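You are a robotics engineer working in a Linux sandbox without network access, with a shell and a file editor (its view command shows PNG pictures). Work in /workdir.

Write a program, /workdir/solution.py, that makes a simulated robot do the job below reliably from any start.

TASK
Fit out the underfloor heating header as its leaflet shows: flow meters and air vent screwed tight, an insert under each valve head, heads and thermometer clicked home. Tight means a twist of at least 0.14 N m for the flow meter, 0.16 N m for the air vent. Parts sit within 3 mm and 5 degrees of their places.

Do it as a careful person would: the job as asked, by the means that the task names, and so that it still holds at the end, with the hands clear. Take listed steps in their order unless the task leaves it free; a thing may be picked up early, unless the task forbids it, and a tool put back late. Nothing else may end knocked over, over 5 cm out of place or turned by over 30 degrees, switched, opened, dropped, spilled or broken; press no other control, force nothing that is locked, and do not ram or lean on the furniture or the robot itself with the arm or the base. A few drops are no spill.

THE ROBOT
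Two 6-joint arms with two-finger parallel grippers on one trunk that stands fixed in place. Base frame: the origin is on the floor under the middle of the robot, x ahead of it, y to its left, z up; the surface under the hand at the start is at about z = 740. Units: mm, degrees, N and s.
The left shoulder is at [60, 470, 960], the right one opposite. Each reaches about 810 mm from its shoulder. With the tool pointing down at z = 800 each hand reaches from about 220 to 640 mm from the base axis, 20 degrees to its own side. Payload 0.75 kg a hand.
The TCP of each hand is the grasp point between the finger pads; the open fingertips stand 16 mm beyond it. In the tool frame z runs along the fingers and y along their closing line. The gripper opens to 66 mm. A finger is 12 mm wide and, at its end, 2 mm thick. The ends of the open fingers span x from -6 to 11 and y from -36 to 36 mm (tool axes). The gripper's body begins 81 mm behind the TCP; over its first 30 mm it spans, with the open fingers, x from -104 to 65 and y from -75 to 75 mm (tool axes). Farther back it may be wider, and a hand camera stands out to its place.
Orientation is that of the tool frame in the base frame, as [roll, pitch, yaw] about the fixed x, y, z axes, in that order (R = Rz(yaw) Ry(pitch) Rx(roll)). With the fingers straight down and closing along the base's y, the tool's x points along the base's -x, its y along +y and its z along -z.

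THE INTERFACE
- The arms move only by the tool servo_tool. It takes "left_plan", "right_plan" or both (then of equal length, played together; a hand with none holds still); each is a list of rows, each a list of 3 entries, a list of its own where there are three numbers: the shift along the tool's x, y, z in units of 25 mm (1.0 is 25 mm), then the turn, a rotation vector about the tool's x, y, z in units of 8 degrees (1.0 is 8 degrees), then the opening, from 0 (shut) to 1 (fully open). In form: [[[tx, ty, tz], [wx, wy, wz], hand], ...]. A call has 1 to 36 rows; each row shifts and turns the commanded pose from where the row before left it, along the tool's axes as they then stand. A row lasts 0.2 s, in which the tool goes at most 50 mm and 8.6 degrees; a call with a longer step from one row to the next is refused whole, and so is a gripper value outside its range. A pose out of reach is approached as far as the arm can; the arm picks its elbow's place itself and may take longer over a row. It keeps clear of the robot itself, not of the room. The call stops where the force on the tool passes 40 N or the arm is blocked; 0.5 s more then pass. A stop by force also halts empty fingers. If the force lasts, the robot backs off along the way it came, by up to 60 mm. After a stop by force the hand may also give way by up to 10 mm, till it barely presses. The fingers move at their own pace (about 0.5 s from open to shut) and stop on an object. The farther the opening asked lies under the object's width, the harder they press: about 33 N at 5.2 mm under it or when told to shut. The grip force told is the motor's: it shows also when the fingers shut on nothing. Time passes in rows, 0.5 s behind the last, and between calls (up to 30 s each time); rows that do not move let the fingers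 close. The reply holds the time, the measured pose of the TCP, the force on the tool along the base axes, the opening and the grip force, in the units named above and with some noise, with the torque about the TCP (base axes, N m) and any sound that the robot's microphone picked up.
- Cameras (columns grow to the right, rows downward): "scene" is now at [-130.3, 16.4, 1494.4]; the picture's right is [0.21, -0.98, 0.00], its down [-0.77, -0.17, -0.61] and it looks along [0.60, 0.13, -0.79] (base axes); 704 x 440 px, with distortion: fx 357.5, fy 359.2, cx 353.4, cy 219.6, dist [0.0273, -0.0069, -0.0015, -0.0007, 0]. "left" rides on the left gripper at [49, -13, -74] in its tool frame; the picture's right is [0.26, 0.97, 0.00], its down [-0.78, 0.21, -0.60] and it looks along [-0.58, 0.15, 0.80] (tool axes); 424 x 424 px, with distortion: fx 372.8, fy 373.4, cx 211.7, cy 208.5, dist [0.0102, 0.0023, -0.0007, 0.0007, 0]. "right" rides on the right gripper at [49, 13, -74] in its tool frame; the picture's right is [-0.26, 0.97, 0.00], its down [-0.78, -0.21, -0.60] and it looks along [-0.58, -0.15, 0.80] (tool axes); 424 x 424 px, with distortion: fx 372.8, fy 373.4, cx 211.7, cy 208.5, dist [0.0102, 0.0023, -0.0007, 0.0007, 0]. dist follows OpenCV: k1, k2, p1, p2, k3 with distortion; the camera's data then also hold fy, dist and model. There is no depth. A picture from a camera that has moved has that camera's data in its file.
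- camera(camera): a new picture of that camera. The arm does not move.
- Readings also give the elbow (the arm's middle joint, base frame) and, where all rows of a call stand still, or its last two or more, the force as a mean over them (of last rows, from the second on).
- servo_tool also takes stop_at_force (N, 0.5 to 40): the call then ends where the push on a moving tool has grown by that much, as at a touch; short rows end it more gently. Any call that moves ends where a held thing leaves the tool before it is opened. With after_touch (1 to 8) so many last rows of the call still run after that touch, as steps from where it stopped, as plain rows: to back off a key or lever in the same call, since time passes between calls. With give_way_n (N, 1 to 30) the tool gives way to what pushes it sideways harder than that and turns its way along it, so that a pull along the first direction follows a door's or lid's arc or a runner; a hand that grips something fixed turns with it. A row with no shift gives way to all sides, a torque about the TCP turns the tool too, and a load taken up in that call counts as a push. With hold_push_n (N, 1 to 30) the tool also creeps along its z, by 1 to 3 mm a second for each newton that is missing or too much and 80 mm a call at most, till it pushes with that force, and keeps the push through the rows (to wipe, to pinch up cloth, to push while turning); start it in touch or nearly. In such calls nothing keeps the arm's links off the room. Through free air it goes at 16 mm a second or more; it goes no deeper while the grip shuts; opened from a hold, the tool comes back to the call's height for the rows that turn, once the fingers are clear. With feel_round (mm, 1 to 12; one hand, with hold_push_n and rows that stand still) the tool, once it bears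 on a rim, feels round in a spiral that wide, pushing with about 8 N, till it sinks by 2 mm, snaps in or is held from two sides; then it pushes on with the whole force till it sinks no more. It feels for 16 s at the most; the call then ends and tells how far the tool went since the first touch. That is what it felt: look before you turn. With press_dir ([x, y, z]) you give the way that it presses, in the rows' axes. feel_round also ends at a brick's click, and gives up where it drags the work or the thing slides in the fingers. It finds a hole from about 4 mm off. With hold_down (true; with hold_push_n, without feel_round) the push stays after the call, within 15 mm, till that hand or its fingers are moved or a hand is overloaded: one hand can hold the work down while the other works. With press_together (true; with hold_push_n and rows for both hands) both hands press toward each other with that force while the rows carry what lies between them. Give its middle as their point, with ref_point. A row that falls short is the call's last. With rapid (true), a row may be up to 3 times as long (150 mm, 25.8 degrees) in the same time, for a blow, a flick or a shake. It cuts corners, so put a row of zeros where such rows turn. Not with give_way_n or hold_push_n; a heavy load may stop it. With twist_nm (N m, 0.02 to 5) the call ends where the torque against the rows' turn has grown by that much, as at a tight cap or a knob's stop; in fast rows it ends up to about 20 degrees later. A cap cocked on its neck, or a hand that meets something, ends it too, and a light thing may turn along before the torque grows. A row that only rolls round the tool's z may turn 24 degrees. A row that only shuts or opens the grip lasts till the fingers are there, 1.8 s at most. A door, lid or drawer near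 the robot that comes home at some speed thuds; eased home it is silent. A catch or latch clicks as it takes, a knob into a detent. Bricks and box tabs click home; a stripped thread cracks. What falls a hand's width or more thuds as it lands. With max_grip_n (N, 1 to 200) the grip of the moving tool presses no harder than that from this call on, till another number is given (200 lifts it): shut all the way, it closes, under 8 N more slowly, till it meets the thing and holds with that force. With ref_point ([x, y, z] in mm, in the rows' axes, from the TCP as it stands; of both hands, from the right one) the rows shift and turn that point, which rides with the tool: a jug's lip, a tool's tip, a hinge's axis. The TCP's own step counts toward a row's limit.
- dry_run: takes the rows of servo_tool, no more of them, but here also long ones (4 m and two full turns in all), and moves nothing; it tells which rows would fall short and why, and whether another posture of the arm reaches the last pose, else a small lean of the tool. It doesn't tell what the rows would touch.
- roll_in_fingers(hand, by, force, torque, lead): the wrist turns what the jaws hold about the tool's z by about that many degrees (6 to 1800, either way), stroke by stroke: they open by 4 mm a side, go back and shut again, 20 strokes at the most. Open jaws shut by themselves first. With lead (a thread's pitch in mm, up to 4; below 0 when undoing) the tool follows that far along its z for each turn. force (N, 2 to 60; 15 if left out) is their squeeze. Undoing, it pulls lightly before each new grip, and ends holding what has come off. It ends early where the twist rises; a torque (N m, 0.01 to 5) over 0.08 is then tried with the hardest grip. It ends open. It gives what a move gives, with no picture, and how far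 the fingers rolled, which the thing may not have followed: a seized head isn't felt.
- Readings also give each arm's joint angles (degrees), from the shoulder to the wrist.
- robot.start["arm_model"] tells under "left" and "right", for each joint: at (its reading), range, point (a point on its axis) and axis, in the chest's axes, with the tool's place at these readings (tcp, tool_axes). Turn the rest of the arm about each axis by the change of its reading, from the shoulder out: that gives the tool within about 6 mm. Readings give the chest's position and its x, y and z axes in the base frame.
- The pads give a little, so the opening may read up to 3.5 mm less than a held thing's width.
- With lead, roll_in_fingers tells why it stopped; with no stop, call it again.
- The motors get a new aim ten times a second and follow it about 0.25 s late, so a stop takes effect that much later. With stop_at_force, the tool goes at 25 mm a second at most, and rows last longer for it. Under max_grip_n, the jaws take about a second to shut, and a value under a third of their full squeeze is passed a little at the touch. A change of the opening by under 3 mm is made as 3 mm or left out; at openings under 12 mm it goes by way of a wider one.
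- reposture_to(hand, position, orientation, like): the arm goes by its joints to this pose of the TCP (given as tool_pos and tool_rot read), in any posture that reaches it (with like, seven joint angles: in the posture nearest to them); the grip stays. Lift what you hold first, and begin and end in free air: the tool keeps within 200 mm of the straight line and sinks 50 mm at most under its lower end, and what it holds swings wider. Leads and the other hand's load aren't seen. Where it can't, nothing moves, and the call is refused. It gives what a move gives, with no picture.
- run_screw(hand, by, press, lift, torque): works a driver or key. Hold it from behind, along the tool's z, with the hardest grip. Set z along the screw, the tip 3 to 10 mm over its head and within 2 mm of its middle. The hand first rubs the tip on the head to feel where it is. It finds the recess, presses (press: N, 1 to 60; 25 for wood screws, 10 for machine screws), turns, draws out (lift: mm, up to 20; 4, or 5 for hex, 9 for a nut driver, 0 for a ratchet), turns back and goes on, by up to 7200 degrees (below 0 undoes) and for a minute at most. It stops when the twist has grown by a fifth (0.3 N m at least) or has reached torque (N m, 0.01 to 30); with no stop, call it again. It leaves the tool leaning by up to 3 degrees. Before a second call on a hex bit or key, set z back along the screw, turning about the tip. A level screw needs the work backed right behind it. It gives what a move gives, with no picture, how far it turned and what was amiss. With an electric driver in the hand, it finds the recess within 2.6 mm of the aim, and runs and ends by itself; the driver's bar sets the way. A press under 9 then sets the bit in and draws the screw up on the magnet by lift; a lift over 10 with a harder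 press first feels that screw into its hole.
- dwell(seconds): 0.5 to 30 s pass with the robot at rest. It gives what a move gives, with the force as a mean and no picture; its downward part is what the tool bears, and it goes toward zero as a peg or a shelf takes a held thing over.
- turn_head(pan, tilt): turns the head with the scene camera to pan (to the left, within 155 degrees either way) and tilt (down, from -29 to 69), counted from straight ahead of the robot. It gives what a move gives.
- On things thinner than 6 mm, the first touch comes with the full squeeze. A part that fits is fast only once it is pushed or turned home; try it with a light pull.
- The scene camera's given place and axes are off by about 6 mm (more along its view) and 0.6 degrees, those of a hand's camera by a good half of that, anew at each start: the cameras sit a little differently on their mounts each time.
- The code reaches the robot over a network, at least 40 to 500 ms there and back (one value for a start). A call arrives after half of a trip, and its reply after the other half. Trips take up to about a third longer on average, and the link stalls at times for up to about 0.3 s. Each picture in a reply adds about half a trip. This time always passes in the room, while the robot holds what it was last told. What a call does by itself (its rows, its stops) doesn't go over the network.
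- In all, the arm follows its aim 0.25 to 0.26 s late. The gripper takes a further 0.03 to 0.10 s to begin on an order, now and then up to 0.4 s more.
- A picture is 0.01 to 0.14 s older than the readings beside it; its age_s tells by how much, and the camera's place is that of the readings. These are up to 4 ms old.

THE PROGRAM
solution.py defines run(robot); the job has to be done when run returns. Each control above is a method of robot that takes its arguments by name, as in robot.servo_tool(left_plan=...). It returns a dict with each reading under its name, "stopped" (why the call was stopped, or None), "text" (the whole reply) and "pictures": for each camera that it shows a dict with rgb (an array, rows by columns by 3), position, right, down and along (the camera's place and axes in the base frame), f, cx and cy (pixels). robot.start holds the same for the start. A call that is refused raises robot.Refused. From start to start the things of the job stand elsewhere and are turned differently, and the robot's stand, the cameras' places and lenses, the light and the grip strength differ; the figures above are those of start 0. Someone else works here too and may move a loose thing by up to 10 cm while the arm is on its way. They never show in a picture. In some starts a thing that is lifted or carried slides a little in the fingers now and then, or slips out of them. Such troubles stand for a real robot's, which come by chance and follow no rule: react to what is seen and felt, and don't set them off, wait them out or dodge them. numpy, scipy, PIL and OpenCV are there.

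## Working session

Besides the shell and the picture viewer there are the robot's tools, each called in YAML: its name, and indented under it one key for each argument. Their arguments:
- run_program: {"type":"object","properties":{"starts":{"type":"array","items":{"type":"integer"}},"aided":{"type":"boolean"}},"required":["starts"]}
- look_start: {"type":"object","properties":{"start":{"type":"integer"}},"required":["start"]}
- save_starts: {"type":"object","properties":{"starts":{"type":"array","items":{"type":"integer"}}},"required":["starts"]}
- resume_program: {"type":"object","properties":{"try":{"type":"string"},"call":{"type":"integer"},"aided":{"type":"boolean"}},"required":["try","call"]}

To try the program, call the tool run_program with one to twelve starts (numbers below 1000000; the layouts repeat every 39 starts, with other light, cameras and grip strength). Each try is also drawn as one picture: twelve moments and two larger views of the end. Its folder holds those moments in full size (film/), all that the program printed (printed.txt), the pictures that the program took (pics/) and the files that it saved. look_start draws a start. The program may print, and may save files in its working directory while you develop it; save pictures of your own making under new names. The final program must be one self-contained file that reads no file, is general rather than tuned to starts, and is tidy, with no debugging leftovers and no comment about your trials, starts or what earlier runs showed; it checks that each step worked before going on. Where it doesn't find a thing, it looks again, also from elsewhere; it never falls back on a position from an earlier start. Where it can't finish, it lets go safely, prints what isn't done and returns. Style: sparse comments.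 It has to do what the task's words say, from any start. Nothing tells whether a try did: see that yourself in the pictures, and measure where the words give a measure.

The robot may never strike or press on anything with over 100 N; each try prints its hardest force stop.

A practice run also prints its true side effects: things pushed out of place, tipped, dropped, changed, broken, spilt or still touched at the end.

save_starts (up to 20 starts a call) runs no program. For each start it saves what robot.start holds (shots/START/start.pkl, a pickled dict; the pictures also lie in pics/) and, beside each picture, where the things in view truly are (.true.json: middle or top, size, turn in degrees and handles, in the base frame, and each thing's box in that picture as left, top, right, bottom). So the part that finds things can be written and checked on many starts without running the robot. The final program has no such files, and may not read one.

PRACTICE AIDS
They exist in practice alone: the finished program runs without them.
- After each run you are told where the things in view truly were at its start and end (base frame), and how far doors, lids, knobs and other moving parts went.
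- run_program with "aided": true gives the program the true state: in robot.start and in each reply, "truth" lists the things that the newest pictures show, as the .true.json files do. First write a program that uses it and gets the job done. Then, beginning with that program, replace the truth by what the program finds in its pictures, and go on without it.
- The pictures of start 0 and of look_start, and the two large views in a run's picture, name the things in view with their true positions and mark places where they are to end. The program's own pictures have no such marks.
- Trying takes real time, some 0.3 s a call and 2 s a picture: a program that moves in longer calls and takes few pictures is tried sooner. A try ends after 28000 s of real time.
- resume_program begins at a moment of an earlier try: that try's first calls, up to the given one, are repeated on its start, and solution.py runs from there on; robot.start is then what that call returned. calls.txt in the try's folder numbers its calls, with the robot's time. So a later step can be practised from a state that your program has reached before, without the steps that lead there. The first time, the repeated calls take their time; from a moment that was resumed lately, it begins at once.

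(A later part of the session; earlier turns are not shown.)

```bash
cd /workdir && cat src/j_carry.py src/h_plan.py
```

```text
# ---------------------------------------------------------------- a part in the hand

FINE = np.array([1, 1, 0.25, 0.35, 0.35, 0.1])
PROBES = [(0, 0), (0, 0), (1.5, 0), (-1.5, 0), (0, 1.5), (0, -1.5)]


def approach(site, pick):
    """Brings the open fingers round the part, checking on the way that it still lies there."""
    arm, part = pick.arm, pick.part
    grip = inv(part.T) @ pick.T
    arm.hand(pick.opening)
    arm.move(pick.T @ BACK)
    arm.move(pick.T @ pose(None, [0, 0, -16]))
    view = arm.look()
    trial = refit(Part(part.kind, part.T), [Evidence(view, site.fixtures())], site.bodies(part), 2.0, 1.5, 2.0)
    dbg('  close', trial.quality, trial.middle - part.middle, angle(trial.axis, part.axis))
    snap('close', [view], [trial], site.bodies(part))
    if trial.quality < 0.42:
        arm.move(pick.T @ BACK)
        return False
    part.T = trial.T
    T = part.T @ grip
    arm.move(T @ pose(None, [0, 0, -4]), 3)
    arm.move(T, 2)
    if norm(arm.error(T)[:3]) > 1.2:
        arm.nudge(T, np.zeros(3), np.array([1, 1, 1, 0.3, 0.3, 0.3]))
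    dbg('  at grip', arm.error(T))
    return True


class Carry:
    """A part between the fingers; `held` is its pose in the tool's frame."""

    def __init__(self, site, pick):
        self.site, self.arm, self.part, self.width = site, pick.arm, pick.part, pick.width
        self.kind, self.held = pick.part.kind, inv(pick.arm.T) @ pick.part.T
        self.held = self.centred()

    def centred(self):
        axis = self.held[:3, 2]
        return pose(swing_to(axis, axis * [1, 0, 1]) @ self.held[:3, :3], self.held[:3, 3] * [1, 0, 1])

    def holds(self):
        return 4 < self.arm.width < self.width + 3

    def check(self):
        if not self.holds():
            raise Trouble("the %s is not in the hand" % self.kind.name)
        self.part.T = self.arm.T @ self.held

    def load(self):
        return apply(self.held, self.kind.skin)

    def lift(self):
        self.arm.hand(0, 12)
        self.arm.hand(0)
        dbg('  shut', self.arm.width, self.arm.reply[self.arm.name + '_gripper_force'])
        self.arm.move(shifted(self.arm.T, 60 * EZ))
        self.sense()

    def sense(self):
        """Looks how the part sits in the fingers. Returns the view."""
        self.check()
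        view, bodies, axis = self.arm.look(), self.site.bodies(), self.held[:3, 2]
        pivot = self.arm.T @ pose(np.c_[unit(np.cross(EY, axis)), EY, unit(axis * [1, 0, 1])])
        before, limits = self.arm.T @ self.held, dict(spread=(2, 0.7, 2, 1, 4, 0.01), pivot=pivot)
        self.part.T = before
        best = 1.1 * fit(self.part, [view], bodies, passes=((4, 2.5), (3, 1.5), (3, 1.5)), **limits)[0], self.part.T
        for scale in (1, 2.5):
            if best[0] > 0.5 + 0.1 * (self.kind is METER):
                break
            slides = grid(span(5, 1), [0], span(11, 1), [0], span(18, 3), [0]) * scale
            self.part.T = centred = self.arm.T @ self.centred()
            poses = pivot @ pose(turn(slides[:, 3:]), slides[:, :3]) @ inv(pivot) @ centred
            agreement = acquire(view, self.part, poses, bodies, 2.0, 6, **limits)[0]
            best = max(best, (agreement / scale ** 0.2, self.part.T), key=lambda b: b[0])
        self.part.T = best[1] if best[0] > 0.25 else before
        if self.kind is THERMOMETER:
            read_dial(self.part, [Evidence(view, self.site.fixtures())], bodies)
        self.held = rigid(inv(self.arm.T) @ self.part.T)
        dbg('    in hand', best[0], 'slid', twist_of(inv(pivot) @ self.part.T @ inv(before) @ pivot), 'slant', bearing(-self.held[[2, 0], 2]), 'w', self.arm.width)
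        snap('hand', [view], [self.part], self.site.bodies())
        return view

    def tool(self, T):
        return T @ inv(self.held)

    def bring(self, T):
        q = self.arm.solve(self.tool(T))
        if self.arm.ease(q) < -9:
            raise Trouble("the %s cannot be carried there" % self.kind.name)
        self.site.go(self.arm, q, load=self.load(), pace=0.8)
        self.check()

    def release(self, spare=12):
        self.arm.relax()
        self.part.T = self.arm.T @ self.held
        self.arm.hand(self.width + spare, 20)
        self.arm.move(self.arm.T @ BACK, 5)

    def lay_down(self, onward):
        site, arm, part = self.site, self.arm, self.part
        T = plan_put(arm, part, self.held, site.clear_spots(), onward, site.obstacles())
        if T is None:
            raise Trouble("the %s cannot be laid down" % self.kind.name)
        dbg('  put', apply(T, self.kind.middle), angle(T[:3, 2], EZ))
        self.bring(shifted(T, 45 * EZ))
        self.sense()
        arm.move(self.tool(shifted(T, 10 * EZ)))
        arm.move(self.tool(shifted(T, -3 * EZ)), 2, free=False, rest=1)
        self.check()
        dbg('  down', twist_of(inv(T) @ part.T), part.middle - apply(T, self.kind.middle))
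        self.release()
        part.moves += 1

    def seat_turn(self, seat):
        """The turn of the seat that suits this grip best, and its cost."""
        spins = np.arange(0, 360, 4.0)
        cost = seat_costs(self.arm, self.kind, seat, inv(self.held)[None], self.site.obstacles(), spins)[0]
        cost = cost + (np.roll(cost, 2).clip(0, 5) + np.roll(cost, -2).clip(0, 5)) / 10
        if self.kind is THERMOMETER:
            cost[1:] += TWIDDLE + np.abs(wrap(spins[1:])) / 180
        return spins[cost.argmin()], cost.min()

    def enter(self, index):
        """Sets the part's lower end into its port. Returns the press that holds it there."""
        site, arm, place = self.site, self.arm, self.kind.places[index]
        seat = site.seat(self.kind, index)
        spin, header = self.seat_turn(seat)[0], site.header.T

        def over(height, aside=(0, 0)):
            return header @ pose(None, [*place[:2], RIM + height]) @ pose(about(EZ, 180 + spin)) @ pose(None, [*aside, 0])

        def standing():
            self.check()
            return twist_of(inv(over(0)) @ self.part.T)

        self.bring(over(45))
        self.sense()
        spin, cost = self.seat_turn(seat)
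        if cost > 14:
            raise Trouble("the %s has slid too far in the fingers" % self.kind.name)
        for probe in PROBES:
            for height in (26, 16 if self.kind is HEAD else 12):
                arm.move(self.tool(over(height)), 3)
                view = self.sense()
                header = site.header_in(view, place, [self.part])
                dbg('   over', height, standing())
                snap('over', [view], [self.part, Body(HEADER, header)], site.bodies(site.header))
            for height in (11, 8, 5.5, 3.5, 2):
                if standing()[2] > height + 0.5 and norm(standing()[:2] - probe) > 0.5 + height / 8 or standing()[2] > height + 4:
                    arm.nudge(self.tool(over(height, probe)), self.held[:3, 3], FINE)
                    dbg('   nudged', standing())
            foot, axis = self.held[:3, 3], self.held[:3, 2]
            press = Press(arm, self.tool(over(0, probe)), foot + axis * (axis @ ([2, 0, 8] - foot)))
            press.sink(-4, 7.5)
            self.sense()
            dbg('   set', standing())
            if standing()[2] < -3:
                return press
            arm.relax()
            arm.move(shifted(arm.T, 22 * EZ), 3)
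        raise Trouble("the %s does not go into its port" % self.kind.name)

    def fit(self, index):
        """Puts the part into its port as far as a light push takes it. Returns whether it clicked."""
        press = self.enter(index)
        depth = RIM - self.kind.places[index][2] - self.kind.thread + 1
        press.sink(-8 if self.kind is THERMOMETER else -depth, 10)
        self.check()
        return press.clicked
# ---------------------------------------------------------------- choosing grips

SPINS = np.arange(0, 360, 10.0)
SPARES = ((14, 0.0), (9, 0.5), (5, 1.5))
REGRASP, TWIDDLE = 4.0, 1.5
FINGERTIP = np.array([7.5, 0, 16.2])


def grip_pose(slant, height, depth):
    """The tool in a part's frame. At slant 0 it comes from the top; above 0 its camera faces the part's lower end."""
    R = about(EY, -np.asarray(slant)) @ np.diag([-1.0, 1, -1])
    return pose(R, np.multiply.outer(height, EZ) - 2 * R[..., 0] - np.asarray(depth)[..., None] * R[..., 2])


class Grips:
    """Ways to hold a kind of part, with a cost for being less safe; those that `fit` suit the header."""

    def __init__(self, kind):
        slants = np.r_[np.arange(20, 66, 3), np.arange(-150, 20, 10), np.arange(70, 151, 10)]
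        slant, which, depth = grid(slants, range(len(kind.grips)), (4, 7, 10, 13)).T
        height, width = np.array(kind.grips)[which].T
        G = grip_pose(slant, height, depth)
        ok = [gaps(apply(T, hull(w + 1, 1)[0]), [Body(kind.pieces)], 3).min() > -0.3 for T, w in zip(G, width)]
        self.G, self.width, self.slant = G[ok], width[ok], slant[ok]
        self.fit = (self.slant >= 20) & (self.slant <= 65) & (self.width == width[0])
        self.cost = (0.3 * which + ((depth - 4) / 7) ** 2 + (width != width[0]))[ok]
        self.cost[self.fit] += ((self.slant[self.fit] - (22 if kind is THERMOMETER else 42)) / 30) ** 2


grips_of = functools.lru_cache(None)(Grips)


def strain(arm, *poses):
    """A cost that grows as any of these poses nears the arm's limits."""
    Q = np.array([arm.solve(T) for T in poses])
    ease = np.where(np.ptp(Q, axis=0).max(-1) < 70, arm.ease(Q).min(0), -99)
    return np.where(ease > -3, 2 * np.exp(-np.maximum(ease, -3) / 4), np.inf)


def squeeze(room):
    """A cost that grows as the room round the hand runs out."""
    return np.where(room > -5, 3 * np.exp(-np.maximum(room, -5) / 1.7), np.inf)


def cheapest(bound, extra, limit=np.inf):
    """The least of bound + extra(index), and its index; `extra` is asked only where it can matter."""
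    order, best = np.argsort(bound, axis=None), (limit, None)
    for k in range(0, len(order), 100):
        i = order[k:k + 100]
        i = i[bound.flat[i] < best[0]]
        if not len(i):
            break
        total = bound.flat[i] + extra(*np.unravel_index(i, bound.shape))
        if total.min() < best[0]:
            best = total.min(), np.unravel_index(i[total.argmin()], bound.shape)
    return best


def rooms(arm, T, openings, bodies):
    room = np.zeros(len(T))
    for opening in np.unique(openings):
        room[openings == opening] = arm.room(T[openings == opening], bodies, opening, cap=9)
    return room


def table_strain(arm, T):
    """The cost of taking or leaving a thing on the table at these poses of the tool."""
    cost, slope = np.full(T.shape[:-2], np.inf), np.abs(T[..., 2, 1])
    ok = (slope < 0.72) & (T[..., 2, 2] < -0.35)
    cost[ok] = strain(arm, T[ok], T[ok] @ BACK, shifted(T[ok], 60 * EZ)) + 3 * slope[ok] ** 2 + 1 + T[ok][:, 2, 2]
    return cost


def seat_costs(arm, kind, seat, G, bodies, spins=SPINS):
    """The cost of seating a part with each of these grips, for each turn of the grip round the part."""
    T = spun(shifted(seat, kind.thread * EZ), spins) @ G[:, None]
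    cost = strain(arm, T, shifted(T, 45 * EZ), T @ BACK)
    ok = cost < min(cost.min() + 6, np.inf)
    cost[~ok] = np.inf
    cost[ok] += squeeze(arm.room(T[ok], bodies, kind.grips[0][1] + 7, cap=9)) if ok.any() else 0
    return cost


def onward_costs(arm, kind, seat, bodies):
    """The same for all grips of a kind. The thermometer is best taken so that it goes in the right way round."""
    grips = grips_of(kind)
    cost = np.full((len(grips.G), len(SPINS)), np.inf)
    cost[grips.fit] = seat_costs(arm, kind, seat, grips.G[grips.fit], bodies)
    best = cost.min(1, keepdims=True)
    return np.minimum(cost, best + TWIDDLE) if kind is THERMOMETER else np.broadcast_to(best, cost.shape)


def levelled(part):
    """The part's pose, turned round its axis so that x points down where that is free to choose."""
    if part.kind is THERMOMETER:
        return part.T
    return spun(part.T, bearing(-part.T[2, :3]))


class Pick:
    """The best way for an arm to take a part, given what it costs to go on with each grip.

    It is `ready` if the hand already stands before the part."""

    def __init__(self, arm, part, onward, bodies, limit=np.inf):
        grips = grips_of(part.kind)
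        self.arm, self.part = arm, part
        T = spun(levelled(part), SPINS) @ grips.G[:, None]
        bound = grips.cost[:, None] + onward + part.tries + 4 * max(0.7 - part.quality, 0) + np.zeros(len(SPINS))
        away = inv(arm.T) @ T @ BACK
        near = (norm(away[..., :3, 3], axis=-1) < 25) & (np.trace(away[..., :3, :3], axis1=-2, axis2=-1) > 2.9)
        bound += 0.6 * ~near
        bound[bound < limit] += table_strain(arm, T[bound < limit])
        spare, care = np.array(SPARES).T

        def extra(g, k, s):
            openings = grips.width[g] + spare[s]
            room = rooms(arm, T[g, k], openings, bodies)
            ok = room > -5
            room[ok] = np.minimum(room[ok], rooms(arm, T[g, k][ok] @ pose(None, [0, 0, -25]), openings[ok], bodies))
            return squeeze(room)

        self.cost, index = cheapest(bound[..., None] + care, extra, limit)
        if index is None:
            self.cost = np.inf
        else:
            g, k, s = index
            self.T, self.width, self.opening = T[g, k], grips.width[g], grips.width[g] + spare[s]
            self.ready = near[g, k]
            dbg_set(self, slant=grips.slant[g], g=g, onward=np.broadcast_to(onward, bound.shape)[g, k])


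def plan_pick(parts, onward, bodies_but, limit=25.0):
    """The best pick of any of the parts, and whether it can go straight to the header. `onward` is by arm."""
    best, direct = None, True
    for part, arm in itertools.product(parts, onward):
        pick = Pick(arm, part, onward[arm], bodies_but(part), limit)
        if pick.cost < limit:
            best, limit = pick, pick.cost
    least = min(cost.min() for cost in onward.values()) + REGRASP
    for part, arm in itertools.product(parts, onward) if least < limit else ():
        detour = least + 2 * part.moves + 0.7 * (onward[arm].min() + REGRASP > least + 1)
        pick = Pick(arm, part, detour, bodies_but(part), limit)
        if pick.cost < limit:
            best, limit, direct = pick, pick.cost, False
    return best, direct


def plan_put(arm, part, held, spots, onward, bodies):
    """Where to lay a held part down so that it can be taken again with a grip that suits the header."""
    kind = part.kind
    lies = np.concatenate([kind.resting(tilt, np.arange(0, 360 if tilt % 180 else 1, 30.0)[:, None], spots[None])
                           .reshape(-1, 4, 4) for tilt in kind.rests])
    Q = spun(lies[:, None], np.arange(0, 360, 5.0)[None])
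    puts = table_strain(arm, Q @ inv(held))
    T = Q[np.arange(len(Q)), puts.argmin(1)]
    bound = puts.min(1)
    ok = np.isfinite(bound)
    if ok.any():
        bound[ok] += squeeze(arm.room(T[ok] @ inv(held), bodies, arm.width + 12, cap=9))
    grips, again = grips_of(kind), np.full(len(T), np.inf)
    for other, cost in onward.items():
        cost = cost + grips.cost[:, None]
        g = np.flatnonzero(cost.min(1) < cost.min() + 2.5)
        g = g[np.unique(grips.slant[g], return_index=True)[1]][::2]
        for k in np.flatnonzero(bound < 12) if len(g) else ():
            tools = spun(levelled(Part(kind, T[k])), SPINS[::2]) @ grips.G[g, None]
            again[k] = min(again[k], (table_strain(other, tools) + cost[g, ::2]).min())
    least = min(cost.min() for cost in onward.values())

    def extra(ks):
        direct = [min(Pick(a, Part(kind, T[k]), cost, bodies, least + 10).cost for a, cost in onward.items()) for k in ks]
        return np.minimum(direct, least + 12)

    order = np.argsort(bound + np.minimum(again, least + 12))[:12]
    total = bound[order] + extra(order)
    return T[order[total.argmin()]] if np.isfinite(total.min()) else None


def plan_strokes(arms, part, bodies, daring=0):
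    """The arm, the grip and the two ends of the longest swing round a standing part."""
    width, options, best = part.kind.grips[0][1], [], (17.0 - 3 * daring, None)
    heights = [h for h, w in part.kind.grips if w == width]
    for arm, slant, height, depth in itertools.product(arms, range(25, 66, 3), heights, (6, 10)):
        spins, G = bearing(part.foot - arm.chain.shoulder) + span(70, 2.0), grip_pose(slant, height, depth)
        ok = arm.ease(arm.solve(spun(pose(None, part.foot), spins) @ G)) > -2 * daring
        merit = 1 - 0.1 * (height != heights[0]) - 0.15 * (depth > 6) - abs(slant - 43) / 200
        options.append((min(2 * ok.sum(), 90) * merit, merit, arm, G, spins, ok))
    for most, merit, arm, G, spins, ok in sorted(options, key=lambda o: -o[0]):
        if most > best[0]:
            ok[ok] = arm.room(spun(pose(None, part.foot), spins[ok]) @ G, bodies, width + 9, cap=5) > 1 - daring
            for a, b in spins[np.flatnonzero(np.diff(np.r_[0, ok, 0])).reshape(-1, 2) - [0, 1]]:
                if min(b - a, 90) * merit > best[0]:
                    best = min(b - a, 90) * merit, (arm, G, (a + b) / 2 + np.array([1, -1]) * min(b - a, 84) / 2)
    if best[1] is None and daring == 4:
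        raise Trouble("there is no room to turn the %s" % part.kind.name)
    return best[1] or plan_strokes(arms, part, bodies, daring + 1)


def plan_press(arms, kind, seat, bodies, avoid=()):
    """The arm, its pose with the fingertips on a seated part's face, and the pose from which it sees the part."""
    slants, best = np.arange(20, 63, 6.0), (np.inf,)
    G = grip_pose(slants, kind.grips[0][0], 0 * slants + 4)
    V = spun(seat, SPINS) @ G[:, None] @ BACK
    T = spun(seat, SPINS) @ pose(G[:, :3, :3], kind.face[0] * EZ - G[:, :3, :3] @ FINGERTIP)[:, None]
    for arm in arms:
        bound = strain(arm, T, shifted(T, 25 * EZ), V) + slants[:, None] / 60
        bound += np.minimum(angle(T[..., :3, 2], arm.T[:3, 2]) / 40 + norm(V[..., :3, 3] - arm.T[:3, 3], axis=-1) / 300, 1)
        for z in avoid:
            bound += 3 * (angle(T[..., :3, 2], z) < 20)

        def extra(s, k):
            return squeeze(arm.room(T[s, k], bodies, kind.face[1], cap=9)) + squeeze(arm.room(V[s, k], bodies, OPEN, cap=9))

        cost, index = cheapest(bound, extra, best[0])
        if index:
            best = cost, arm, T[index], V[index]
    if len(best) == 1:
        raise Trouble("there is no room to press the %s" % kind.name)
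    return best[1:]
```

```bash
cd /workdir && cat src/c_things.py src/d_sight.py
```

```text
# ---------------------------------------------------------------- the things of the job

TOP = 740.0
RIM, FLOW_X, RETURN_X = 82.0, 42.0, -42.0
LOOPS_Y, END_Y = (85.0, 30.0, -25.0), -95.0


def header_pieces():
    """The header, from the middle of its board on the table; x away from the robot."""
    pieces = [box(WOOD, (-85.2, 85.2), (-149.9, 149.9), (0, 12)),
              box(RED, (-2.5, 10.5), (-5, 65), (12, 12.4)), box(BLUE, (-80.5, -69.4), (-130, -60), (12, 12.4)),
              box(STEEL, (-66, 66), (105, 121), (12, 33.8)), box(STEEL, (-66, 66), (-68, -52), (12, 33.8))]
    for x, band, mouths in ((FLOW_X, RED, [(23.8, 14.8)] * 3 + [(21.8, 11.1)]),
                            (RETURN_X, BLUE, [(28.1, 17)] * 3 + [(18, 9.3)])):
        bar = along([x, 0, 45], EY)
        pieces += [Round(STEEL, -121.8, 124.8, 34, at=bar), Round(band, 104, 123, 34.4, at=bar),
                   nut(BRASS, 124.8, 145.9, 41.1, bar), nut(BRASS, -131.7, -121.8, 35.6, bar)]
        for y, (outer, inner) in zip(LOOPS_Y + (END_Y,), mouths):
            pieces += rod(BRASS, 53, RIM, outer, 0, 1.2, pose(None, [x, y, 0]), (inner, 1.18, BORE))
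        for y in LOOPS_Y:
            outlet = along([x, y, 45], np.sign(x) * EX)
            pieces += [nut(BRASS, 14.6, 23.9, 23.6, outlet), Round(BRASS, 23.9, 36, 17, at=outlet)]
    return pieces + [Round(BRASS, 60.3, 69.8, 35.9, at=pose(None, [RETURN_X, y, 0])) for y in LOOPS_Y]


HEADER = header_pieces()
LEAFLET = [Facets(PAPER, [(x, y, z) for x, z in ((116, 0), (268, 265), (312, 265), (312, 0)) for y in (-210, 210)])]
BENCH = [box(TABLE, (-250, 310), (-800, 800), (-30, 0))]
NEIGHBOURS = [box(OTHER, (-130, 40), (505, 800), (0, 35)), box(OTHER, (35, 110), (505, 620), (0, 85)),
              box(OTHER, (-130, 420), (610, 900), (0, 190)), box(OTHER, (-100, 30), (-800, -495), (0, 30)),
              box(OTHER, (-100, 110), (-900, -660), (0, 190)), box(OTHER, (310, 420), (-800, 800), (0, 40)),
              Facets(OTHER, apply(pose(None, [0, -738, 0]), LEAFLET[0].corners))]
STAND = [box(OTHER, (0, 193), (-700, 700), (600, 843))]
BLOCKS = [[box(WOOD, (-55, 55), (-80, 80), (0, 20))], [box(WOOD, (-25, 25), (-62.5, 62.5), (0, 22))]]


class Kind:
    """A turned part; z runs from its lower end to its top.

    A grip is (z, diameter), the best one first; `rests` are the tilts at which it lies still on a table.
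    A part that is pushed home has a `face`: the height of the ring to press on, and the opening that meets it."""

    def __init__(self, name, pieces, grips, rests, seated, x, ys, face=None):
        self.name, self.pieces, self.grips, self.rests, self.face = name, pieces, grips, rests, face
        self.thread = 0.0 if face else 4.5
        self.places = [np.array([x, y, seated]) for y in ys]
        self.length = max(p.middle[2] + np.ptp(p.z) / 2 for p in pieces)
        self.width = 2 * max(p.r.max() for p in pieces)
        self.middle = grips[0][0] * EZ
        self.skin = np.vstack([apply(p.at, r * heading(np.arange(0, 360, 30.0)) + z * EZ)
                               for p in pieces if np.ptp(p.z) > 1 for z, r in zip(p.z, p.r)])
        self.sides = self.side_views()

    def side_views(self):
        """Points, their materials and the area that show from each 10 degrees between above and below."""
        views = []
        for R in about(EY, np.arange(0, 181, 10.0)):
            rays = unit(grid(span(50, 1.3), span(22, 1.3), [-400]) @ R.T)
            eye = self.middle + 400 * R[:, 2]
            depth, stuff, _, _ = cast([Body(self.pieces)], eye, rays)
            image = stuff.reshape(len(span(50, 1.3)), -1).astype(np.uint8)
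            even = cv2.morphologyEx(image, cv2.MORPH_GRADIENT, np.ones((3, 3))).ravel() == 0
            hits = np.flatnonzero(np.isfinite(depth) & even)
            i = hits[np.linspace(0, len(hits) - 1, 64).astype(int)]
            views.append((eye + depth[i, None] * rays[i] - self.middle, stuff[i], np.isfinite(depth).sum() * 1.3 ** 2))
        return [np.array(x) for x in zip(*views)]

    def resting(self, tilt, yaw=0.0, spot=(0, 0, 0)):
        """Its pose when it lies with its middle over a spot."""
        R = about(EY, tilt)
        lift = -((self.skin - self.middle) @ R[2]).min()
        return pose(about(EZ, yaw), spot) @ pose(R, lift * EZ - R @ self.middle)


METER = Kind("flow meter",
             rod(BRASS, 0, 14, 13.4, 1.15) + rod(RED, 14, 36, 26, 0.8, 0.8) + rod(GLASS, 36, 72, 15, 0, 2)
             + [Round(BLACK, z - 0.35, z + 0.35, 15.2) for z in 42.3 + 6 * np.arange(5)],
             [(25, 26), (29, 26), (52, 15)], [90], 68, FLOW_X, LOOPS_Y)
VENT = Kind("air vent",
            rod(BRASS, 0, 14, 9.7, 0.7) + [Vague(BRASS, 14, 22, 21)] + rod(BRASS, 22, 62.3, 31.9, 2, 1)
            + rod(BLACK, 62.3, 71, 9.9, 0, 0.6),
            [(40, 32), (33, 32), (50, 32)], [90], 68, FLOW_X, [END_Y])
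INSERT = Kind("valve insert",
              rod(BRASS, 0, 18, 15.6, 1.15) + [Round(BLACK, 5, 7.1, 15.75)] + rod(BRASS, 18, 28, 22, 0.8, 0.8)
              + rod(STEEL, 28, 35.8, 3.5),
              [(23, 22), (25, 22)], [0, 80], 64, RETURN_X, LOOPS_Y, (28, 10))
HEAD = Kind("valve head",
            [Round(WHITE, -46.8, -0.2, 40, at=pose(about(EX, 180)), bore=(30, 0.1, GREY)), Round(GREY, 3, 9, 40.2),
             Round(WHITE, 46.8, 50, 40, 33.4, rims=[1])] + rod(BLUE, 50, 53.8, 17.5, 0, 1),
            [(28, 40), (36, 40)], [90, 0, 180], 70, RETURN_X, LOOPS_Y, (50, 24))
THERMOMETER = Kind("thermometer",
                   rod(STEEL, 0, 15.7, 8.3) + rod(BLACK, 15.7, 29.9, 40, 0.6, 1.7)
                   + [Round(WHITE, 29.8, 30, 36.6, rims=[1]), Round(BLACK, 30, 30.02, 3.5, rims=[1])],
                   [(22, 40), (24, 40)], [0, 43, 90, 180], 66, RETURN_X, [END_Y], (30, 20))
TRIANGLE = Facets(BLUE, [(x, y, z) for x, y in ((6.7, 0), (14.6, 5), (14.6, -5)) for z in (29, 30.02)])
KINDS = [METER, VENT, INSERT, HEAD, THERMOMETER]


class Part(Body):
    def __init__(self, kind, T):
        super().__init__(kind.pieces, T)
        self.kind, self.quality, self.tries, self.moves, self.views = kind, 1.0, 0, 0, ()

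    @property
    def middle(self):
        return apply(self.T, self.kind.middle)

    @property
    def axis(self):
        return self.T[:3, 2]

    @property
    def foot(self):
        return self.T[:3, 3]


def fingers(opening, back=-34.8, grow=0.0):
    """Both fingers in the tool frame, from their tips to z = back."""
    tip = np.array([(x, y, 16.2 + grow) for x in (-2.4 - grow, 7.5 + grow) for y in (-grow, 1.8 + grow)])
    root = np.array([(x, y, -34.8) for x in (-20.6 - grow, 17.7 + grow) for y in (5.0 - grow, 24.4 + grow)])
    corners = np.vstack([tip, tip + (root - tip) * (16.2 - back) / 51]) + [0, opening / 2, 0]
    return [Facets(HAND, corners * [1, s, 1]) for s in (1, -1)]
# ---------------------------------------------------------------- pictures

# material: typical colour, spread of its brightness, spread of its hue
LOOKS = {
    TABLE: ((72, 88, 106), 0.25, 0.04), BRASS: ((150, 112, 40), 0.45, 0.10), BORE: ((80, 48, 10), 0.45, 0.15),
    STEEL: ((150, 145, 138), 0.45, 0.06), RED: ((165, 45, 42), 0.30, 0.12), BLUE: ((48, 80, 145), 0.30, 0.10),
    WOOD: ((140, 108, 72), 0.35, 0.05), WHITE: ((185, 183, 178), 0.20, 0.03), GREY: ((90, 92, 94), 0.25, 0.04),
    BLACK: ((30, 30, 31), 0.40, 0.06), GLASS: ((135, 140, 143), 0.25, 0.06), PAPER: ((170, 163, 152), 0.30, 0.08),
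    HAND: ((30, 28, 26), 0.45, 0.06), MAT: ((75, 105, 75), 0.25, 0.04), OTHER: ((100, 100, 100), 0.60, 0.30),
}
COLOUR, SHADE, TINT = (np.array([LOOKS[m][k] for m in sorted(LOOKS)], float) for k in range(3))


def contrasts():
    """For each two materials, the mix of R, G and B that tells them apart best."""
    spread = (SHADE ** 2)[:, None, None] * COLOUR[:, :, None] * COLOUR[:, None]
    spread += ((TINT * norm(COLOUR, axis=1)) ** 2)[:, None, None] * np.eye(3)
    return unit(np.linalg.solve(spread[:, None] + spread[None], (COLOUR[None] - COLOUR[:, None])[..., None])[..., 0])


CONTRAST = contrasts()


def camera_pose(picture):
    return rigid(pose(np.array([picture["right"], picture["down"], picture["along"]]).T, picture["position"]))


class View:
    """A picture with the camera's pose and what hides parts of it."""

    def __init__(self, picture, T, cover=()):
        self.T, self.cover = T, list(cover)
        self.f, self.c = np.array([picture["f"], picture["fy"]]), np.array([picture["cx"], picture["cy"]])
        self.dist = picture["dist"]
        self.rgb = cv2.GaussianBlur(picture["rgb"].astype(np.float32), (0, 0), 0.6)
        self.size = np.array(self.rgb.shape[1::-1])

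    @property
    def eye(self):
        return self.T[:3, 3]

    def moved(self, T, cover):
        view = copy.copy(self)
        view.T, view.cover = T, list(cover)
        return view

    def bend(self, n):
        k1, k2, p1, p2, _ = self.dist
        x, y = n[..., 0], n[..., 1]
        r = np.minimum(x * x + y * y, 2.0)
        s = 1 + k1 * r + k2 * r * r
        return np.stack([x * s + 2 * p1 * x * y + p2 * (r + 2 * x * x), y * s + p1 * (r + 2 * y * y) + 2 * p2 * x * y], -1)

    def pixels(self, X):
        return self.bend(X[..., :2] / np.maximum(X[..., 2:], 1.0)) * self.f + self.c

    def project(self, P):
        return self.pixels((P - self.eye) @ self.T[:3, :3])

    def rays(self, uv):
        n = goal = (uv - self.c) / self.f
        for _ in range(3):
            n = n + goal - self.bend(n)
        return unit(np.concatenate([n, np.ones(n.shape[:-1] + (1,))], -1)) @ self.T[:3, :3].T

    def inside(self, uv, rim=0):
        return np.all((uv >= rim) & (uv <= self.size - 1 - rim), -1)

    def cast(self, bodies, uv):
        return cast(list(bodies) + self.cover, self.eye, self.rays(uv))


def sample(image, uv):
    flat = uv.reshape(-1, 2).astype(np.float32)
    grid = np.resize(flat, (len(flat) // 1024 + 1, 1024, 2))
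    out = cv2.remap(image, grid, None, cv2.INTER_LINEAR, borderMode=cv2.BORDER_REPLICATE)
    return out.reshape((-1,) + image.shape[2:])[:len(flat)].reshape(uv.shape[:-1] + image.shape[2:])


class Outline:
    """Points on the edges of a body that a view should show."""

    def __init__(self, view, body, others=(), spacing=4.0):
        eye = apply(inv(body.T), view.eye)
        parts = [p.edges(eye, spacing * max(norm(eye - p.middle), 40) / view.f[0]) for p in body.pieces]
        P, D = (np.vstack(x) for x in zip(*parts))
        W = apply(body.T, P)
        uv = view.project(W)
        i = np.flatnonzero(view.inside(uv, 4))
        bodies = [body, *others]
        i = i[cast(bodies + view.cover, view.eye, unit(W[i] - view.eye))[0] > norm(W[i] - view.eye, axis=1) - 0.4]
        n = unit(view.project(W[i] + 0.1 * D[i] @ body.T[:3, :3].T) - uv[i])[:, ::-1] * [1, -1]
        _, stuff, face, owner = (x.reshape(2, -1) for x in view.cast(bodies, np.vstack([uv[i] - n, uv[i] + n])))
        keep = (face[0] != face[1]) & (owner == 0).any(0) & (owner < len(bodies)).all(0) & (stuff != HAND).any(0)
        self.index = i[keep]
        self.view, self.P, self.uv, self.n, self.stuff = view, P[self.index], uv[self.index], n[keep], stuff[:, keep]
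        self.plain = (self.stuff[0] == self.stuff[1]) | (self.stuff == OTHER).any(0)
        self.mix = np.where(self.plain[:, None], unit(np.ones(3)), CONTRAST[self.stuff[0], self.stuff[1]])

    def search(self, reach):
        """Keeps the strongest steps in colour across each point."""
        s = np.arange(-reach - 1.5, reach + 1.6, 0.5)
        line = self.uv[:, None] + s[:, None] * self.n[:, None]
        side = 1.3 * (self.n[:, ::-1] * [1, -1])[:, None]
        rgb = sum(sample(self.view.rgb, line + k * side) for k in (-1, 0, 1)) / 3
        value = np.einsum("nsc,nc->ns", rgb, self.mix)
        step = (value[:, 4:] - value[:, :-4] + value[:, 3:-1] - value[:, 1:-3]) / 3
        step = np.where(self.plain[:, None], np.abs(step), step)
        a, b, c = step[:, :-2], step[:, 1:-1], step[:, 2:]
        strength = np.where((b > a) & (b >= c), b / (rgb[:, 3:-3].mean(-1) + 25), 0)
        place = s[3:-3] + 0.25 * (a - c) / np.minimum(a + c - 2 * b, -1e-6) * (strength > 0)
        best = np.argsort(-strength, 1)[:, :5]
        self.place = np.take_along_axis(place, best, 1)
        strength = np.maximum(np.take_along_axis(strength, best, 1), 0)
        self.strength = strength ** 2 / (strength ** 2 + 0.045 ** 2) * np.where(self.plain, 0.4, 1.0)[:, None]
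        self.strength *= np.sqrt(strength / np.maximum(strength[:, :1], 1e-6))
        return self

    def offsets(self, X):
        """How far the points lie along their normals, given in the camera's frame."""
        return np.sum((self.view.pixels(X) - self.uv) * self.n, -1)

    def pull(self, at, width):
        """For points at these offsets: the way to the likeliest edge, and its weight."""
        gap = self.place - at[:, None]
        weight = self.strength / (1 + (gap / width) ** 2) ** 2
        k = weight.argmax(1)[:, None]
        return np.take_along_axis(gap, k, 1)[:, 0], np.take_along_axis(weight, k, 1)[:, 0]


def fit(body, views, others=(), spread=(20, 20, 20, 8, 8, 8), passes=((10, 6), (5, 3), (3, 1.5)), pivot=None, near=None):
    """Moves the body onto its edges in the views. It may leave `near` by about `spread`, in the pivot's axes.

    Returns how well the edges agree (0 to 1) and the information about the pose."""
    near = body.T if near is None else near
    pivot = near if pivot is None else pivot
    rest, stiff = inv(pivot) @ near, 1 / np.square(spread, dtype=float)
    x, agreement, H = twist_of(inv(pivot) @ body.T @ inv(rest)), 0.0, np.zeros((6, 6))
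    for reach, width in passes:
        lines = [o.search(reach) for o in (Outline(v, body, others) for v in views) if len(o.P) > 8]
        if not lines:
            return 0.0, H
        steps = [pivot @ twist(x + e) @ rest for e in 0.01 * np.eye(6)]
        slopes = [np.array([o.offsets(apply(inv(o.view.T) @ T, o.P)) for T in steps]).T / 0.01 for o in lines]
        A, dx = np.vstack(slopes), np.zeros(6)
        for narrow in np.linspace(1, 0.6, 8):
            gap, w = (np.concatenate(z) for z in zip(*(o.pull(J @ dx, width * narrow) for o, J in zip(lines, slopes))))
            H = A.T @ (A * w[:, None]) / (2 + width * width)
            dx += np.linalg.solve(H + np.diag(stiff), A.T @ (w * gap) / (2 + width * width) - stiff * (x + dx))
        x = x + dx
        body.T = rigid(pivot @ twist(x) @ rest)
        agreement = w.sum() / sum(np.where(o.plain, 0.4, 1.0).sum() for o in lines)
    return agreement, H


def likeliest(view, body, poses, others, blur, keep):
    """The few poses, among many with a similar look, whose edges best suit the blurred picture."""
    line = Outline(view, body, others, 2 * blur)
    pick = np.random.default_rng(0).permutation(np.flatnonzero(~line.plain | line.plain.all()))[:350]
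    soft = cv2.GaussianBlur(view.rgb, (0, 0), blur)
    slope = np.dstack([g / (soft.mean(-1, keepdims=True) + 25) for g in np.gradient(soft, axis=(1, 0))]) * blur
    mix = (line.n[pick, :, None] * line.mix[pick, None]).reshape(-1, 6).astype(np.float32)
    scores = []
    for some in np.array_split(poses, len(poses) // 1000 + 1):
        uv = view.pixels(apply(inv(view.T) @ some, line.P[pick]))
        at = np.clip(np.round(uv).astype(int), 0, view.size - 1)
        step = np.einsum("knc,nc->kn", slope[at[..., 1], at[..., 0]], mix)
        scores.append((np.tanh(np.where(line.plain[pick], np.abs(step), step) / 0.08) * view.inside(uv)).sum(1))
    scores, found = np.concatenate(scores), []
    marks = view.pixels(apply(inv(view.T) @ poses, line.P[pick[:6]]))
    for _ in range(keep if len(pick) else 0):
        k = scores.argmax()
        found.append(poses[k])
        scores[norm(marks - marks[k], axis=-1).max(-1) < 5 * blur] = -np.inf
    return found


def acquire(view, body, poses, others=(), blur=2.5, keep=4, **limits):
    """Fits the body from the likeliest of these poses and keeps the best fit."""
    best = (0.0, np.zeros((6, 6)), body.T)
    passes = ((int(4 * blur), 3 * blur), (6, 4), (4, 2.5), (3, 1.5))
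    for k, T in enumerate(likeliest(view, body, poses, others, blur, keep)):
        for skip in (0, 2)[:1 + (k < 2)]:
            body.T = T
            best = max(best, (*fit(body, [view], others, passes=passes[skip:], **limits), body.T), key=lambda r: r[0])
    body.T = best[2]
    return best[:2]
```

```bash
cd /workdir && cat src/i_site.py tmp/dev.py tmp/main.py tmp/sm.py build.py tmp/ed.py
```

```text
# ---------------------------------------------------------------- what is where

class Site:
    """The robot's knowledge of the bench, and the looking that keeps it true."""

    def __init__(self, robot):
        self.robot, self.rng = robot, np.random.default_rng(1)
        self.arms = [Arm(robot, name) for name in ("left", "right")]
        self.header, self.blocks, self.loose, self.fitted = Body(HEADER, pose(None, [540, 20, TOP])), [], [], {}

    def fixtures(self):
        return [self.header, Body(LEAFLET, self.header.T), Body(BENCH, self.header.T), *self.fitted.values()]

    def bodies(self, but=None):
        """What the cameras may see."""
        return [b for b in self.fixtures() + self.blocks + self.loose if b is not but]

    def obstacles(self, but=None):
        return self.bodies(but) + [Body(NEIGHBOURS, self.header.T), Body(STAND)]

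    def seat(self, kind, index):
        return self.header.T @ pose(about(EZ, 180), kind.places[index])

    def spots(self, step=4.0):
        """Points on the table, the header's board and the blocks."""
        P = apply(self.header.T, grid(np.arange(-240, 290, step), span(488, step), [0]))
        for body in [self.header, *self.blocks]:
            top = body.pieces[0].corners[:, 2].max()
            P[gaps(P + (top - 2) * EZ, [Body(body.pieces[:1], body.T)], 5) < 0, 2] += top
        return P[gaps(P + 12 * EZ, self.fixtures(), 5) > 2]

    def park(self, but=None):
        for arm in self.arms:
            if arm is not but and np.abs(arm.q - arm.home()).max() > 8:
                arm.travel(arm.home(), self.obstacles())

    def go(self, arm, q, but=None, load=None, pace=1.0):
        self.park(arm)
        arm.travel(q, self.obstacles(but), load, pace)

    def find_header(self):
        picture = self.robot.start["pictures"]["scene"]
        for pan in (0, -15, 15, None):
            view = View(picture, camera_pose(picture))
            self.header.T = pose(None, [540, 20, TOP])
            poses = shifted(self.header.T, grid(span(170, 5), span(220, 5), [0]))
            bench = [Body(BENCH, self.header.T)]
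            if acquire(view, self.header, poses, bench, blur=1.5, spread=(20, 20, 8, 0.7, 0.7, 2))[0] > 0.27:
                return
            if pan is not None:
                for arm in self.arms:
                    arm.travel(arm.home(), bench)
                self.robot.turn_head(pan=pan, tilt=50)
                picture = self.robot.camera(camera="scene")["pictures"]["scene"]
        raise Trouble("the header is not to be seen")

    def calibrate(self):
        calibration = Calibration(self.arms, self.header)
        calibration.solve()
        self.park()
        for arm, sights in zip(self.arms, calibration.sights):
            views = [arm.first_view]
            calibration.see_fingers(arm, views)
            for count in (7, 4, 4):
                for q in calibration.best_views(arm, self.rng, self.obstacles(), count):
                    self.go(arm, q)
                    views.append(arm.look())
                    calibration.see_header(arm, views[-1], self.fixtures()[1:], 10 if len(sights) < 2 else 5)
                if len(sights) >= 6:
                    break
            else:
                raise Trouble("the %s hand's camera does not make out the header" % arm.name)
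            calibration.see_fingers(arm, views)
            dbg('calibrated', arm.name, len(sights), arm.offset, twist_of(self.header.T))

    def survey(self, marks, arms, most, distances=(280, 380)):
        """Views from above that show these points."""
        options, bodies = [], self.fixtures()
        for arm in arms:
            targets = marks[self.rng.integers(len(marks), size=4000)]
            T, Q = viewpoints(arm, self.rng, targets, distances, (0, 60), len(targets))
            i = np.argsort((T @ arm.mount)[:, 2, 2] + self.rng.uniform(0, 0.2, len(T)))[:30 + 10 * most]
            for k in i[arm.room(T[i], self.obstacles(), OPEN, cap=45) > 30] if len(i) else ():
                view = arm.first_view.moved(T[k] @ arm.mount, [Body(fingers(OPEN, -62, 5), T[k])])
                to = marks - view.eye
                shown = view.inside(view.project(marks), 30) & (angle(to, -EZ) < 50) & (to @ view.T[:3, 2] > 0)
                shown[shown] = cast(bodies + view.cover, view.eye, unit(to[shown]))[0] > norm(to[shown], axis=1)
                options.append((arm, Q[k], shown * unit(to)[:, 2] ** 2))
        chosen, seen = [], np.zeros(len(marks))
        while options and len(chosen) < most:
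            gains = [np.maximum(shown - seen, 0).mean() for _, _, shown in options]
            if max(gains) < 0.012:
                break
            chosen.append(options.pop(int(np.argmax(gains))))
            seen = np.maximum(seen, chosen[-1][2])
        dbg('survey', len(chosen), (seen > 0).mean())
        views = []
        for arm in sorted(arms, key=lambda a: -np.abs(a.q - a.home()).max()):
            for q in tour(arm.q, [q for a, q, _ in chosen if a is arm]):
                self.go(arm, q)
                if arm.opening < OPEN:
                    arm.hand(OPEN)
                views.append(arm.look())
        return views

    def search(self, near=None, radius=130.0):
        """Looks over the whole table, or round a point, and notes what lies there."""
        marks = self.spots(22.0) + 15 * EZ
        if near is None:
            self.update(self.survey(marks, self.arms, 14), whole=True)
        else:
            marks = marks[np.argsort(norm(marks - near, axis=1))[:int(np.pi * (radius / 22) ** 2)]]
            self.update(self.survey(marks, [min(self.arms, key=lambda a: norm(a.chain.shoulder - near))], 3))

    def update(self, views, whole=False):
        """Follows the known things into these views, forgets those that have gone and adds new ones."""
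        proofs = [Evidence(view, self.fixtures()) for view in views]
        if not proofs:
            return
        if whole:
            self.blocks = find_blocks(proofs, self.header.T, self.fixtures()) or self.blocks
        for part in list(self.loose):
            bare, shown = likeness(part.kind, part.T[None], proofs, TABLE)[:, 0]
            if shown > 0.4:
                trial = refit(Part(part.kind, part.T), proofs, self.bodies(part), lean=4.0)
                dbg('  follow', part.kind.name, trial.quality, bare, shown, trial.middle - part.middle)
                if trial.quality > 0.55:
                    part.T, part.quality, part.views = trial.T, trial.quality, views
                elif bare > -0.2 or shown > 0.8:
                    self.loose.remove(part)
        spots = self.spots()
        spots = spots[(gaps(spots + 12 * EZ, self.loose, 12) > 8) & np.any([p.sees(spots, 40) for p in proofs], 0)]
        for part in find_parts(proofs, spots, self.bodies()):
            missing = self.count(part.kind) < len(part.kind.places)
            if not any(overlap(part, other) for other in self.loose) and (part.quality > 0.62 or missing):
                part.views = views
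                self.loose.append(part)
                dbg('  new', part.kind.name, part.quality, part.middle, part.axis)
        for part in self.loose:
            if part.kind is THERMOMETER and part.views is views:
                read_dial(part, proofs, self.bodies(part))
        snap('update', views, self.loose + self.blocks, self.fixtures())

    def clear_spots(self, count=14):
        """Places on the table, well apart, where a part may be laid down."""
        P = self.spots(15.0)
        x, y, z = apply(inv(self.header.T), P).T
        P = P[(x > -205) & (x < 100) & (np.abs(y) < 380) & (z < 1)]
        clear = gaps(P + 10 * EZ, [b for b in self.obstacles() if b.pieces is not BENCH], 80)
        merit, spots = clear - np.abs(P[:, 1]) / 15 - P[:, 0] / 15, []
        for k in np.argsort(-merit):
            if len(spots) < count and clear[k] > 40 and all(norm(P[k] - s) > 50 for s in spots):
                spots.append(P[k])
        if not spots:
            raise Trouble("there is no clear place on the table")
        return np.array(spots)

    def header_in(self, view, place, others):
        """The header's pose as this view shows it round one port."""
        header = Body(HEADER, self.header.T)
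        pivot = header.T @ pose(None, [*place[:2], RIM])
        others = [*others, *(b for b in self.bodies(self.header) if b not in others)]
        agreement = fit(header, [view], others, (2, 2, 2, 0.3, 0.3, 0.3), ((12, 7), (7, 4), (4, 2.5), (3, 1.5)), pivot)[0]
        dbg('    header', agreement, twist_of(inv(pivot) @ header.T @ inv(self.header.T) @ pivot))
        return header.T if agreement > 0.2 else self.header.T

    def count(self, kind):
        return sum(p.kind is kind for p in [*self.loose, *self.fitted.values()])
import pickle,time,os,traceback,json
np.set_printoptions(suppress=True,linewidth=220,precision=2)
DEV={}
class Tap:
    """dev: logs all calls"""
    def __init__(s,robot,n=0): s._r=robot; s.start=robot.start; s.Refused=robot.Refused; s.log=[]; s.n=n; s.t=0; s.truth=None
    def __getattr__(s,k):
        f=getattr(s._r,k)
        def g(**a):
            r=f(**a); s.n+=1; s.t=r.get('t',s.t); s.truth=r.get('truth',s.truth)
            s.log.append((s.n,k,a,{x:y for x,y in r.items() if x!='pictures'}))
            if k!='camera':
                extra=[l for l in r['text'].split('\n') if l.strip() and not l.startswith(('t:','left_','right_','left joints','right joints','chest','head pan','truth','stops so far'))]
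                if extra: dbg('!!',' | '.join(extra)[:300])
            if s.n>DEV.get('most',3500): raise SystemExit
            return r
        return g
def fmt(x):
    if isinstance(x,(float,np.floating)): return '%.2f'%x
    if isinstance(x,(np.ndarray,list)) and np.ndim(x)==1 and len(x) and not isinstance(x[0],str): return '['+' '.join('%.1f'%v for v in x)+']'
    return str(x)
def dbg(*a):
    if 'log' in DEV: print('%d'%DEV['robot'].n,*map(fmt,a),file=DEV['log'],flush=True)
def dbg_set(o,**k): o.__dict__.update(k)
def named():
    d={k:globals()[k] for k in('HEADER','LEAFLET','BENCH','NEIGHBOURS','STAND')}
    for i,k in enumerate(KINDS): d['k%d'%i]=k; d['p%d'%i]=k.pieces
    for i,k in enumerate(BLOCKS): d['b%d'%i]=k
    return d
def dump(obj,f,light=False):
    ids={id(v):k for k,v in named().items()}
    class P(pickle.Pickler):
        def persistent_id(s,o):
            if isinstance(o,Tap): return 'robot'
            if isinstance(o,type) and globals().get(o.__name__) is o and o.__module__==Arm.__module__: return 'c:'+o.__name__
            if isinstance(o,np.ndarray) and o.ndim==3 and o.dtype==np.float32 and o.shape[0]>400: return 'none'
            return ids.get(id(o))
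    P(f).dump(obj)
def undump(f,robot=None):
    d=named()
    class U(pickle.Unpickler):
        def persistent_load(s,k): return robot if k=='robot' else None if k=='none' else globals()[k[2:]] if k[:2]=='c:' else d[k]
    return U(f).load()
def snap(tag,views,bodies,others=()):
    if 'snaps' in DEV: dump((DEV['robot'].n,tag,views,bodies,others),DEV['snaps']); DEV['snaps'].flush()
def dbg_point(job,tag):
    if "fetch" in job.__dict__: return
    r=DEV['robot']; os.makedirs('state',exist_ok=True); dump(job,open('state/%d.pkl'%r.n,'wb')); dbg('@',tag,'t',r.t,'cpu',time.process_time())
def dev_run(robot,body):
    resumed='arm_model' not in robot.start or robot.start.get('t',0)>0
    cfg=json.load(open('/workdir/tmp/resume.json')) if resumed else {}
    robot=Tap(robot,cfg.get('call',0)); DEV.update(robot=robot,log=open('log.txt','w'),snaps=open('snaps.pkl','wb'))
    try:
        body(undump(open('/workdir/runs/%s/state/%d.pkl'%(cfg['try'],cfg['call']),'rb'),robot) if resumed else Job(robot),resumed)
    except (Exception,SystemExit):
        dbg(traceback.format_exc()); print(traceback.format_exc()[-600:])
    finally:
        dbg('END t',robot.t,'cpu',time.process_time()); pickle.dump(robot.log,open('log.pkl','wb'))
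def run(robot):
    def body(job,resumed):
        if not resumed: job.prepare()
        if job.carry:
            fetch=job.fetch
            def once(kind,index): job.fetch=fetch; del job.__dict__['fetch']; job.carry=held
            held,job.carry=job.carry,None; job.fetch=once
        job.work()
        print('done',len(job.done))
    dev_run(robot,body)
import sys,pickle,re,glob,os,numpy as np
def summary(run):
    L=open(run+'/log.txt').read().split('\n'); out=[]; cur=None
    for l in L:
        w=l.split()
        if len(w)<2: continue
        if w[1]=='==': cur=dict(n=w[0],name=w[-2][:4]+w[-1],picks=0,puts=0,probes=0,press=0,strokes=0,ev=[],st=''); out.append(cur)
        elif w[1]=='END': print(' ',l)
        elif cur is None:
            if w[1] in('calibrated','!!') or 'Error' in l: print(' ',l[:150])
        elif w[1]=='shut': cur['picks']+=1
        elif w[1]=='put': cur['puts']+=1
        elif w[1]=='set': cur['probes']+=1
        elif w[1]=='press': cur['press']+=1
        elif w[1]=='stroke': cur['strokes']+=1
        elif w[1]=='rise': cur['st2']='rise '+w[2]
        elif w[1]=='survey': cur['ev'].append(w[0]+' search'+w[2])
        elif w[1]=='stands': cur['st']=' '.join(w[2:-2 if 'ther' not in cur['name'] else None])
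        elif w[1]=='TROUBLE': cur['ev'].append(l[:90])
        elif w[1]=='!!': cur['ev'].append(re.sub(r'\(.*','',l)[:60].replace('!! ','').replace('heard: ',''))
        elif w[1:3]==['in','hand']:
            x=[abs(float(v.strip('[]'))) for v in w[5:11]]
            if max(x[:3])>2.5 or max(x[3:5])>5 or float(w[3])<.4: cur['ev'].append('%s slid %s %s'%(w[0],w[3],' '.join(w[5:11])))
        elif 'Error' in l or 'Refused' in l or 'Exit' in l: cur['ev'].append(l[:200])
    for c in out: print('  %s %s pk%d pt%d pr%d ps%d st%d %s %s'%(c['n'],c['name'],c['picks'],c['puts'],c['probes'],c['press'],c['strokes'],c['st'],c.get('st2','')),'; '.join(c['ev'])[:600])
    last={}
    for n,k,a,r in pickle.load(open(run+'/log.pkl','rb')):
        for t in r.get('truth') or []:
            if t['centre'][2]>815 and t['name'] in('flow meter','air vent','valve insert','valve head','thermometer'): last[(t['name'].split()[-1][:3],round(t['centre'][0]/3),round(t['centre'][1]/3))]=(n,t)
    best={}
    for k,(n,t) in sorted(last.items(),key=lambda x:-x[1][0]):
        if sum(b[0]==k[0] for b in best)<(1 if k[0] in('ven','the') else 3) and not any(b[0]==k[0] and abs(b[2]-k[2])<9 for b in best): best[k]=t
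    if best: print('  true:',' '.join('%s z%.0f t%d%s'%(k[0],t['centre'][2],t['tilt'],' y%d'%t['yaw'] if k[0]=='the' else '') for k,t in sorted(best.items())))
for a in sys.argv[1:]:
    for run in sorted(glob.glob('/workdir/runs/%s*'%a)): print(os.path.basename(run)); summary(run)
import glob,sys
def source(extra=()):
    return '\n\n'.join(open(f).read() for f in sorted(glob.glob('/workdir/src/*.py'))+list(extra))
if __name__=='__main__':
    open('/workdir/solution.py','w').write(source(sys.argv[1:]))
def sub(f,a,b,n=1):
    f='/workdir/src/'+f if '/' not in f else f
    s=open(f).read(); assert a in s,(f,a); assert n!=1 or s.count(a)==1,(f,'many',a); open(f,'w').write(s.replace(a,b))
def between(f,a,b,new):
    f='/workdir/src/'+f; s=open(f).read(); i=s.index(a); j=s.index(b,i+1) if b else len(s); open(f,'w').write(s[:i]+new+s[j:])
```

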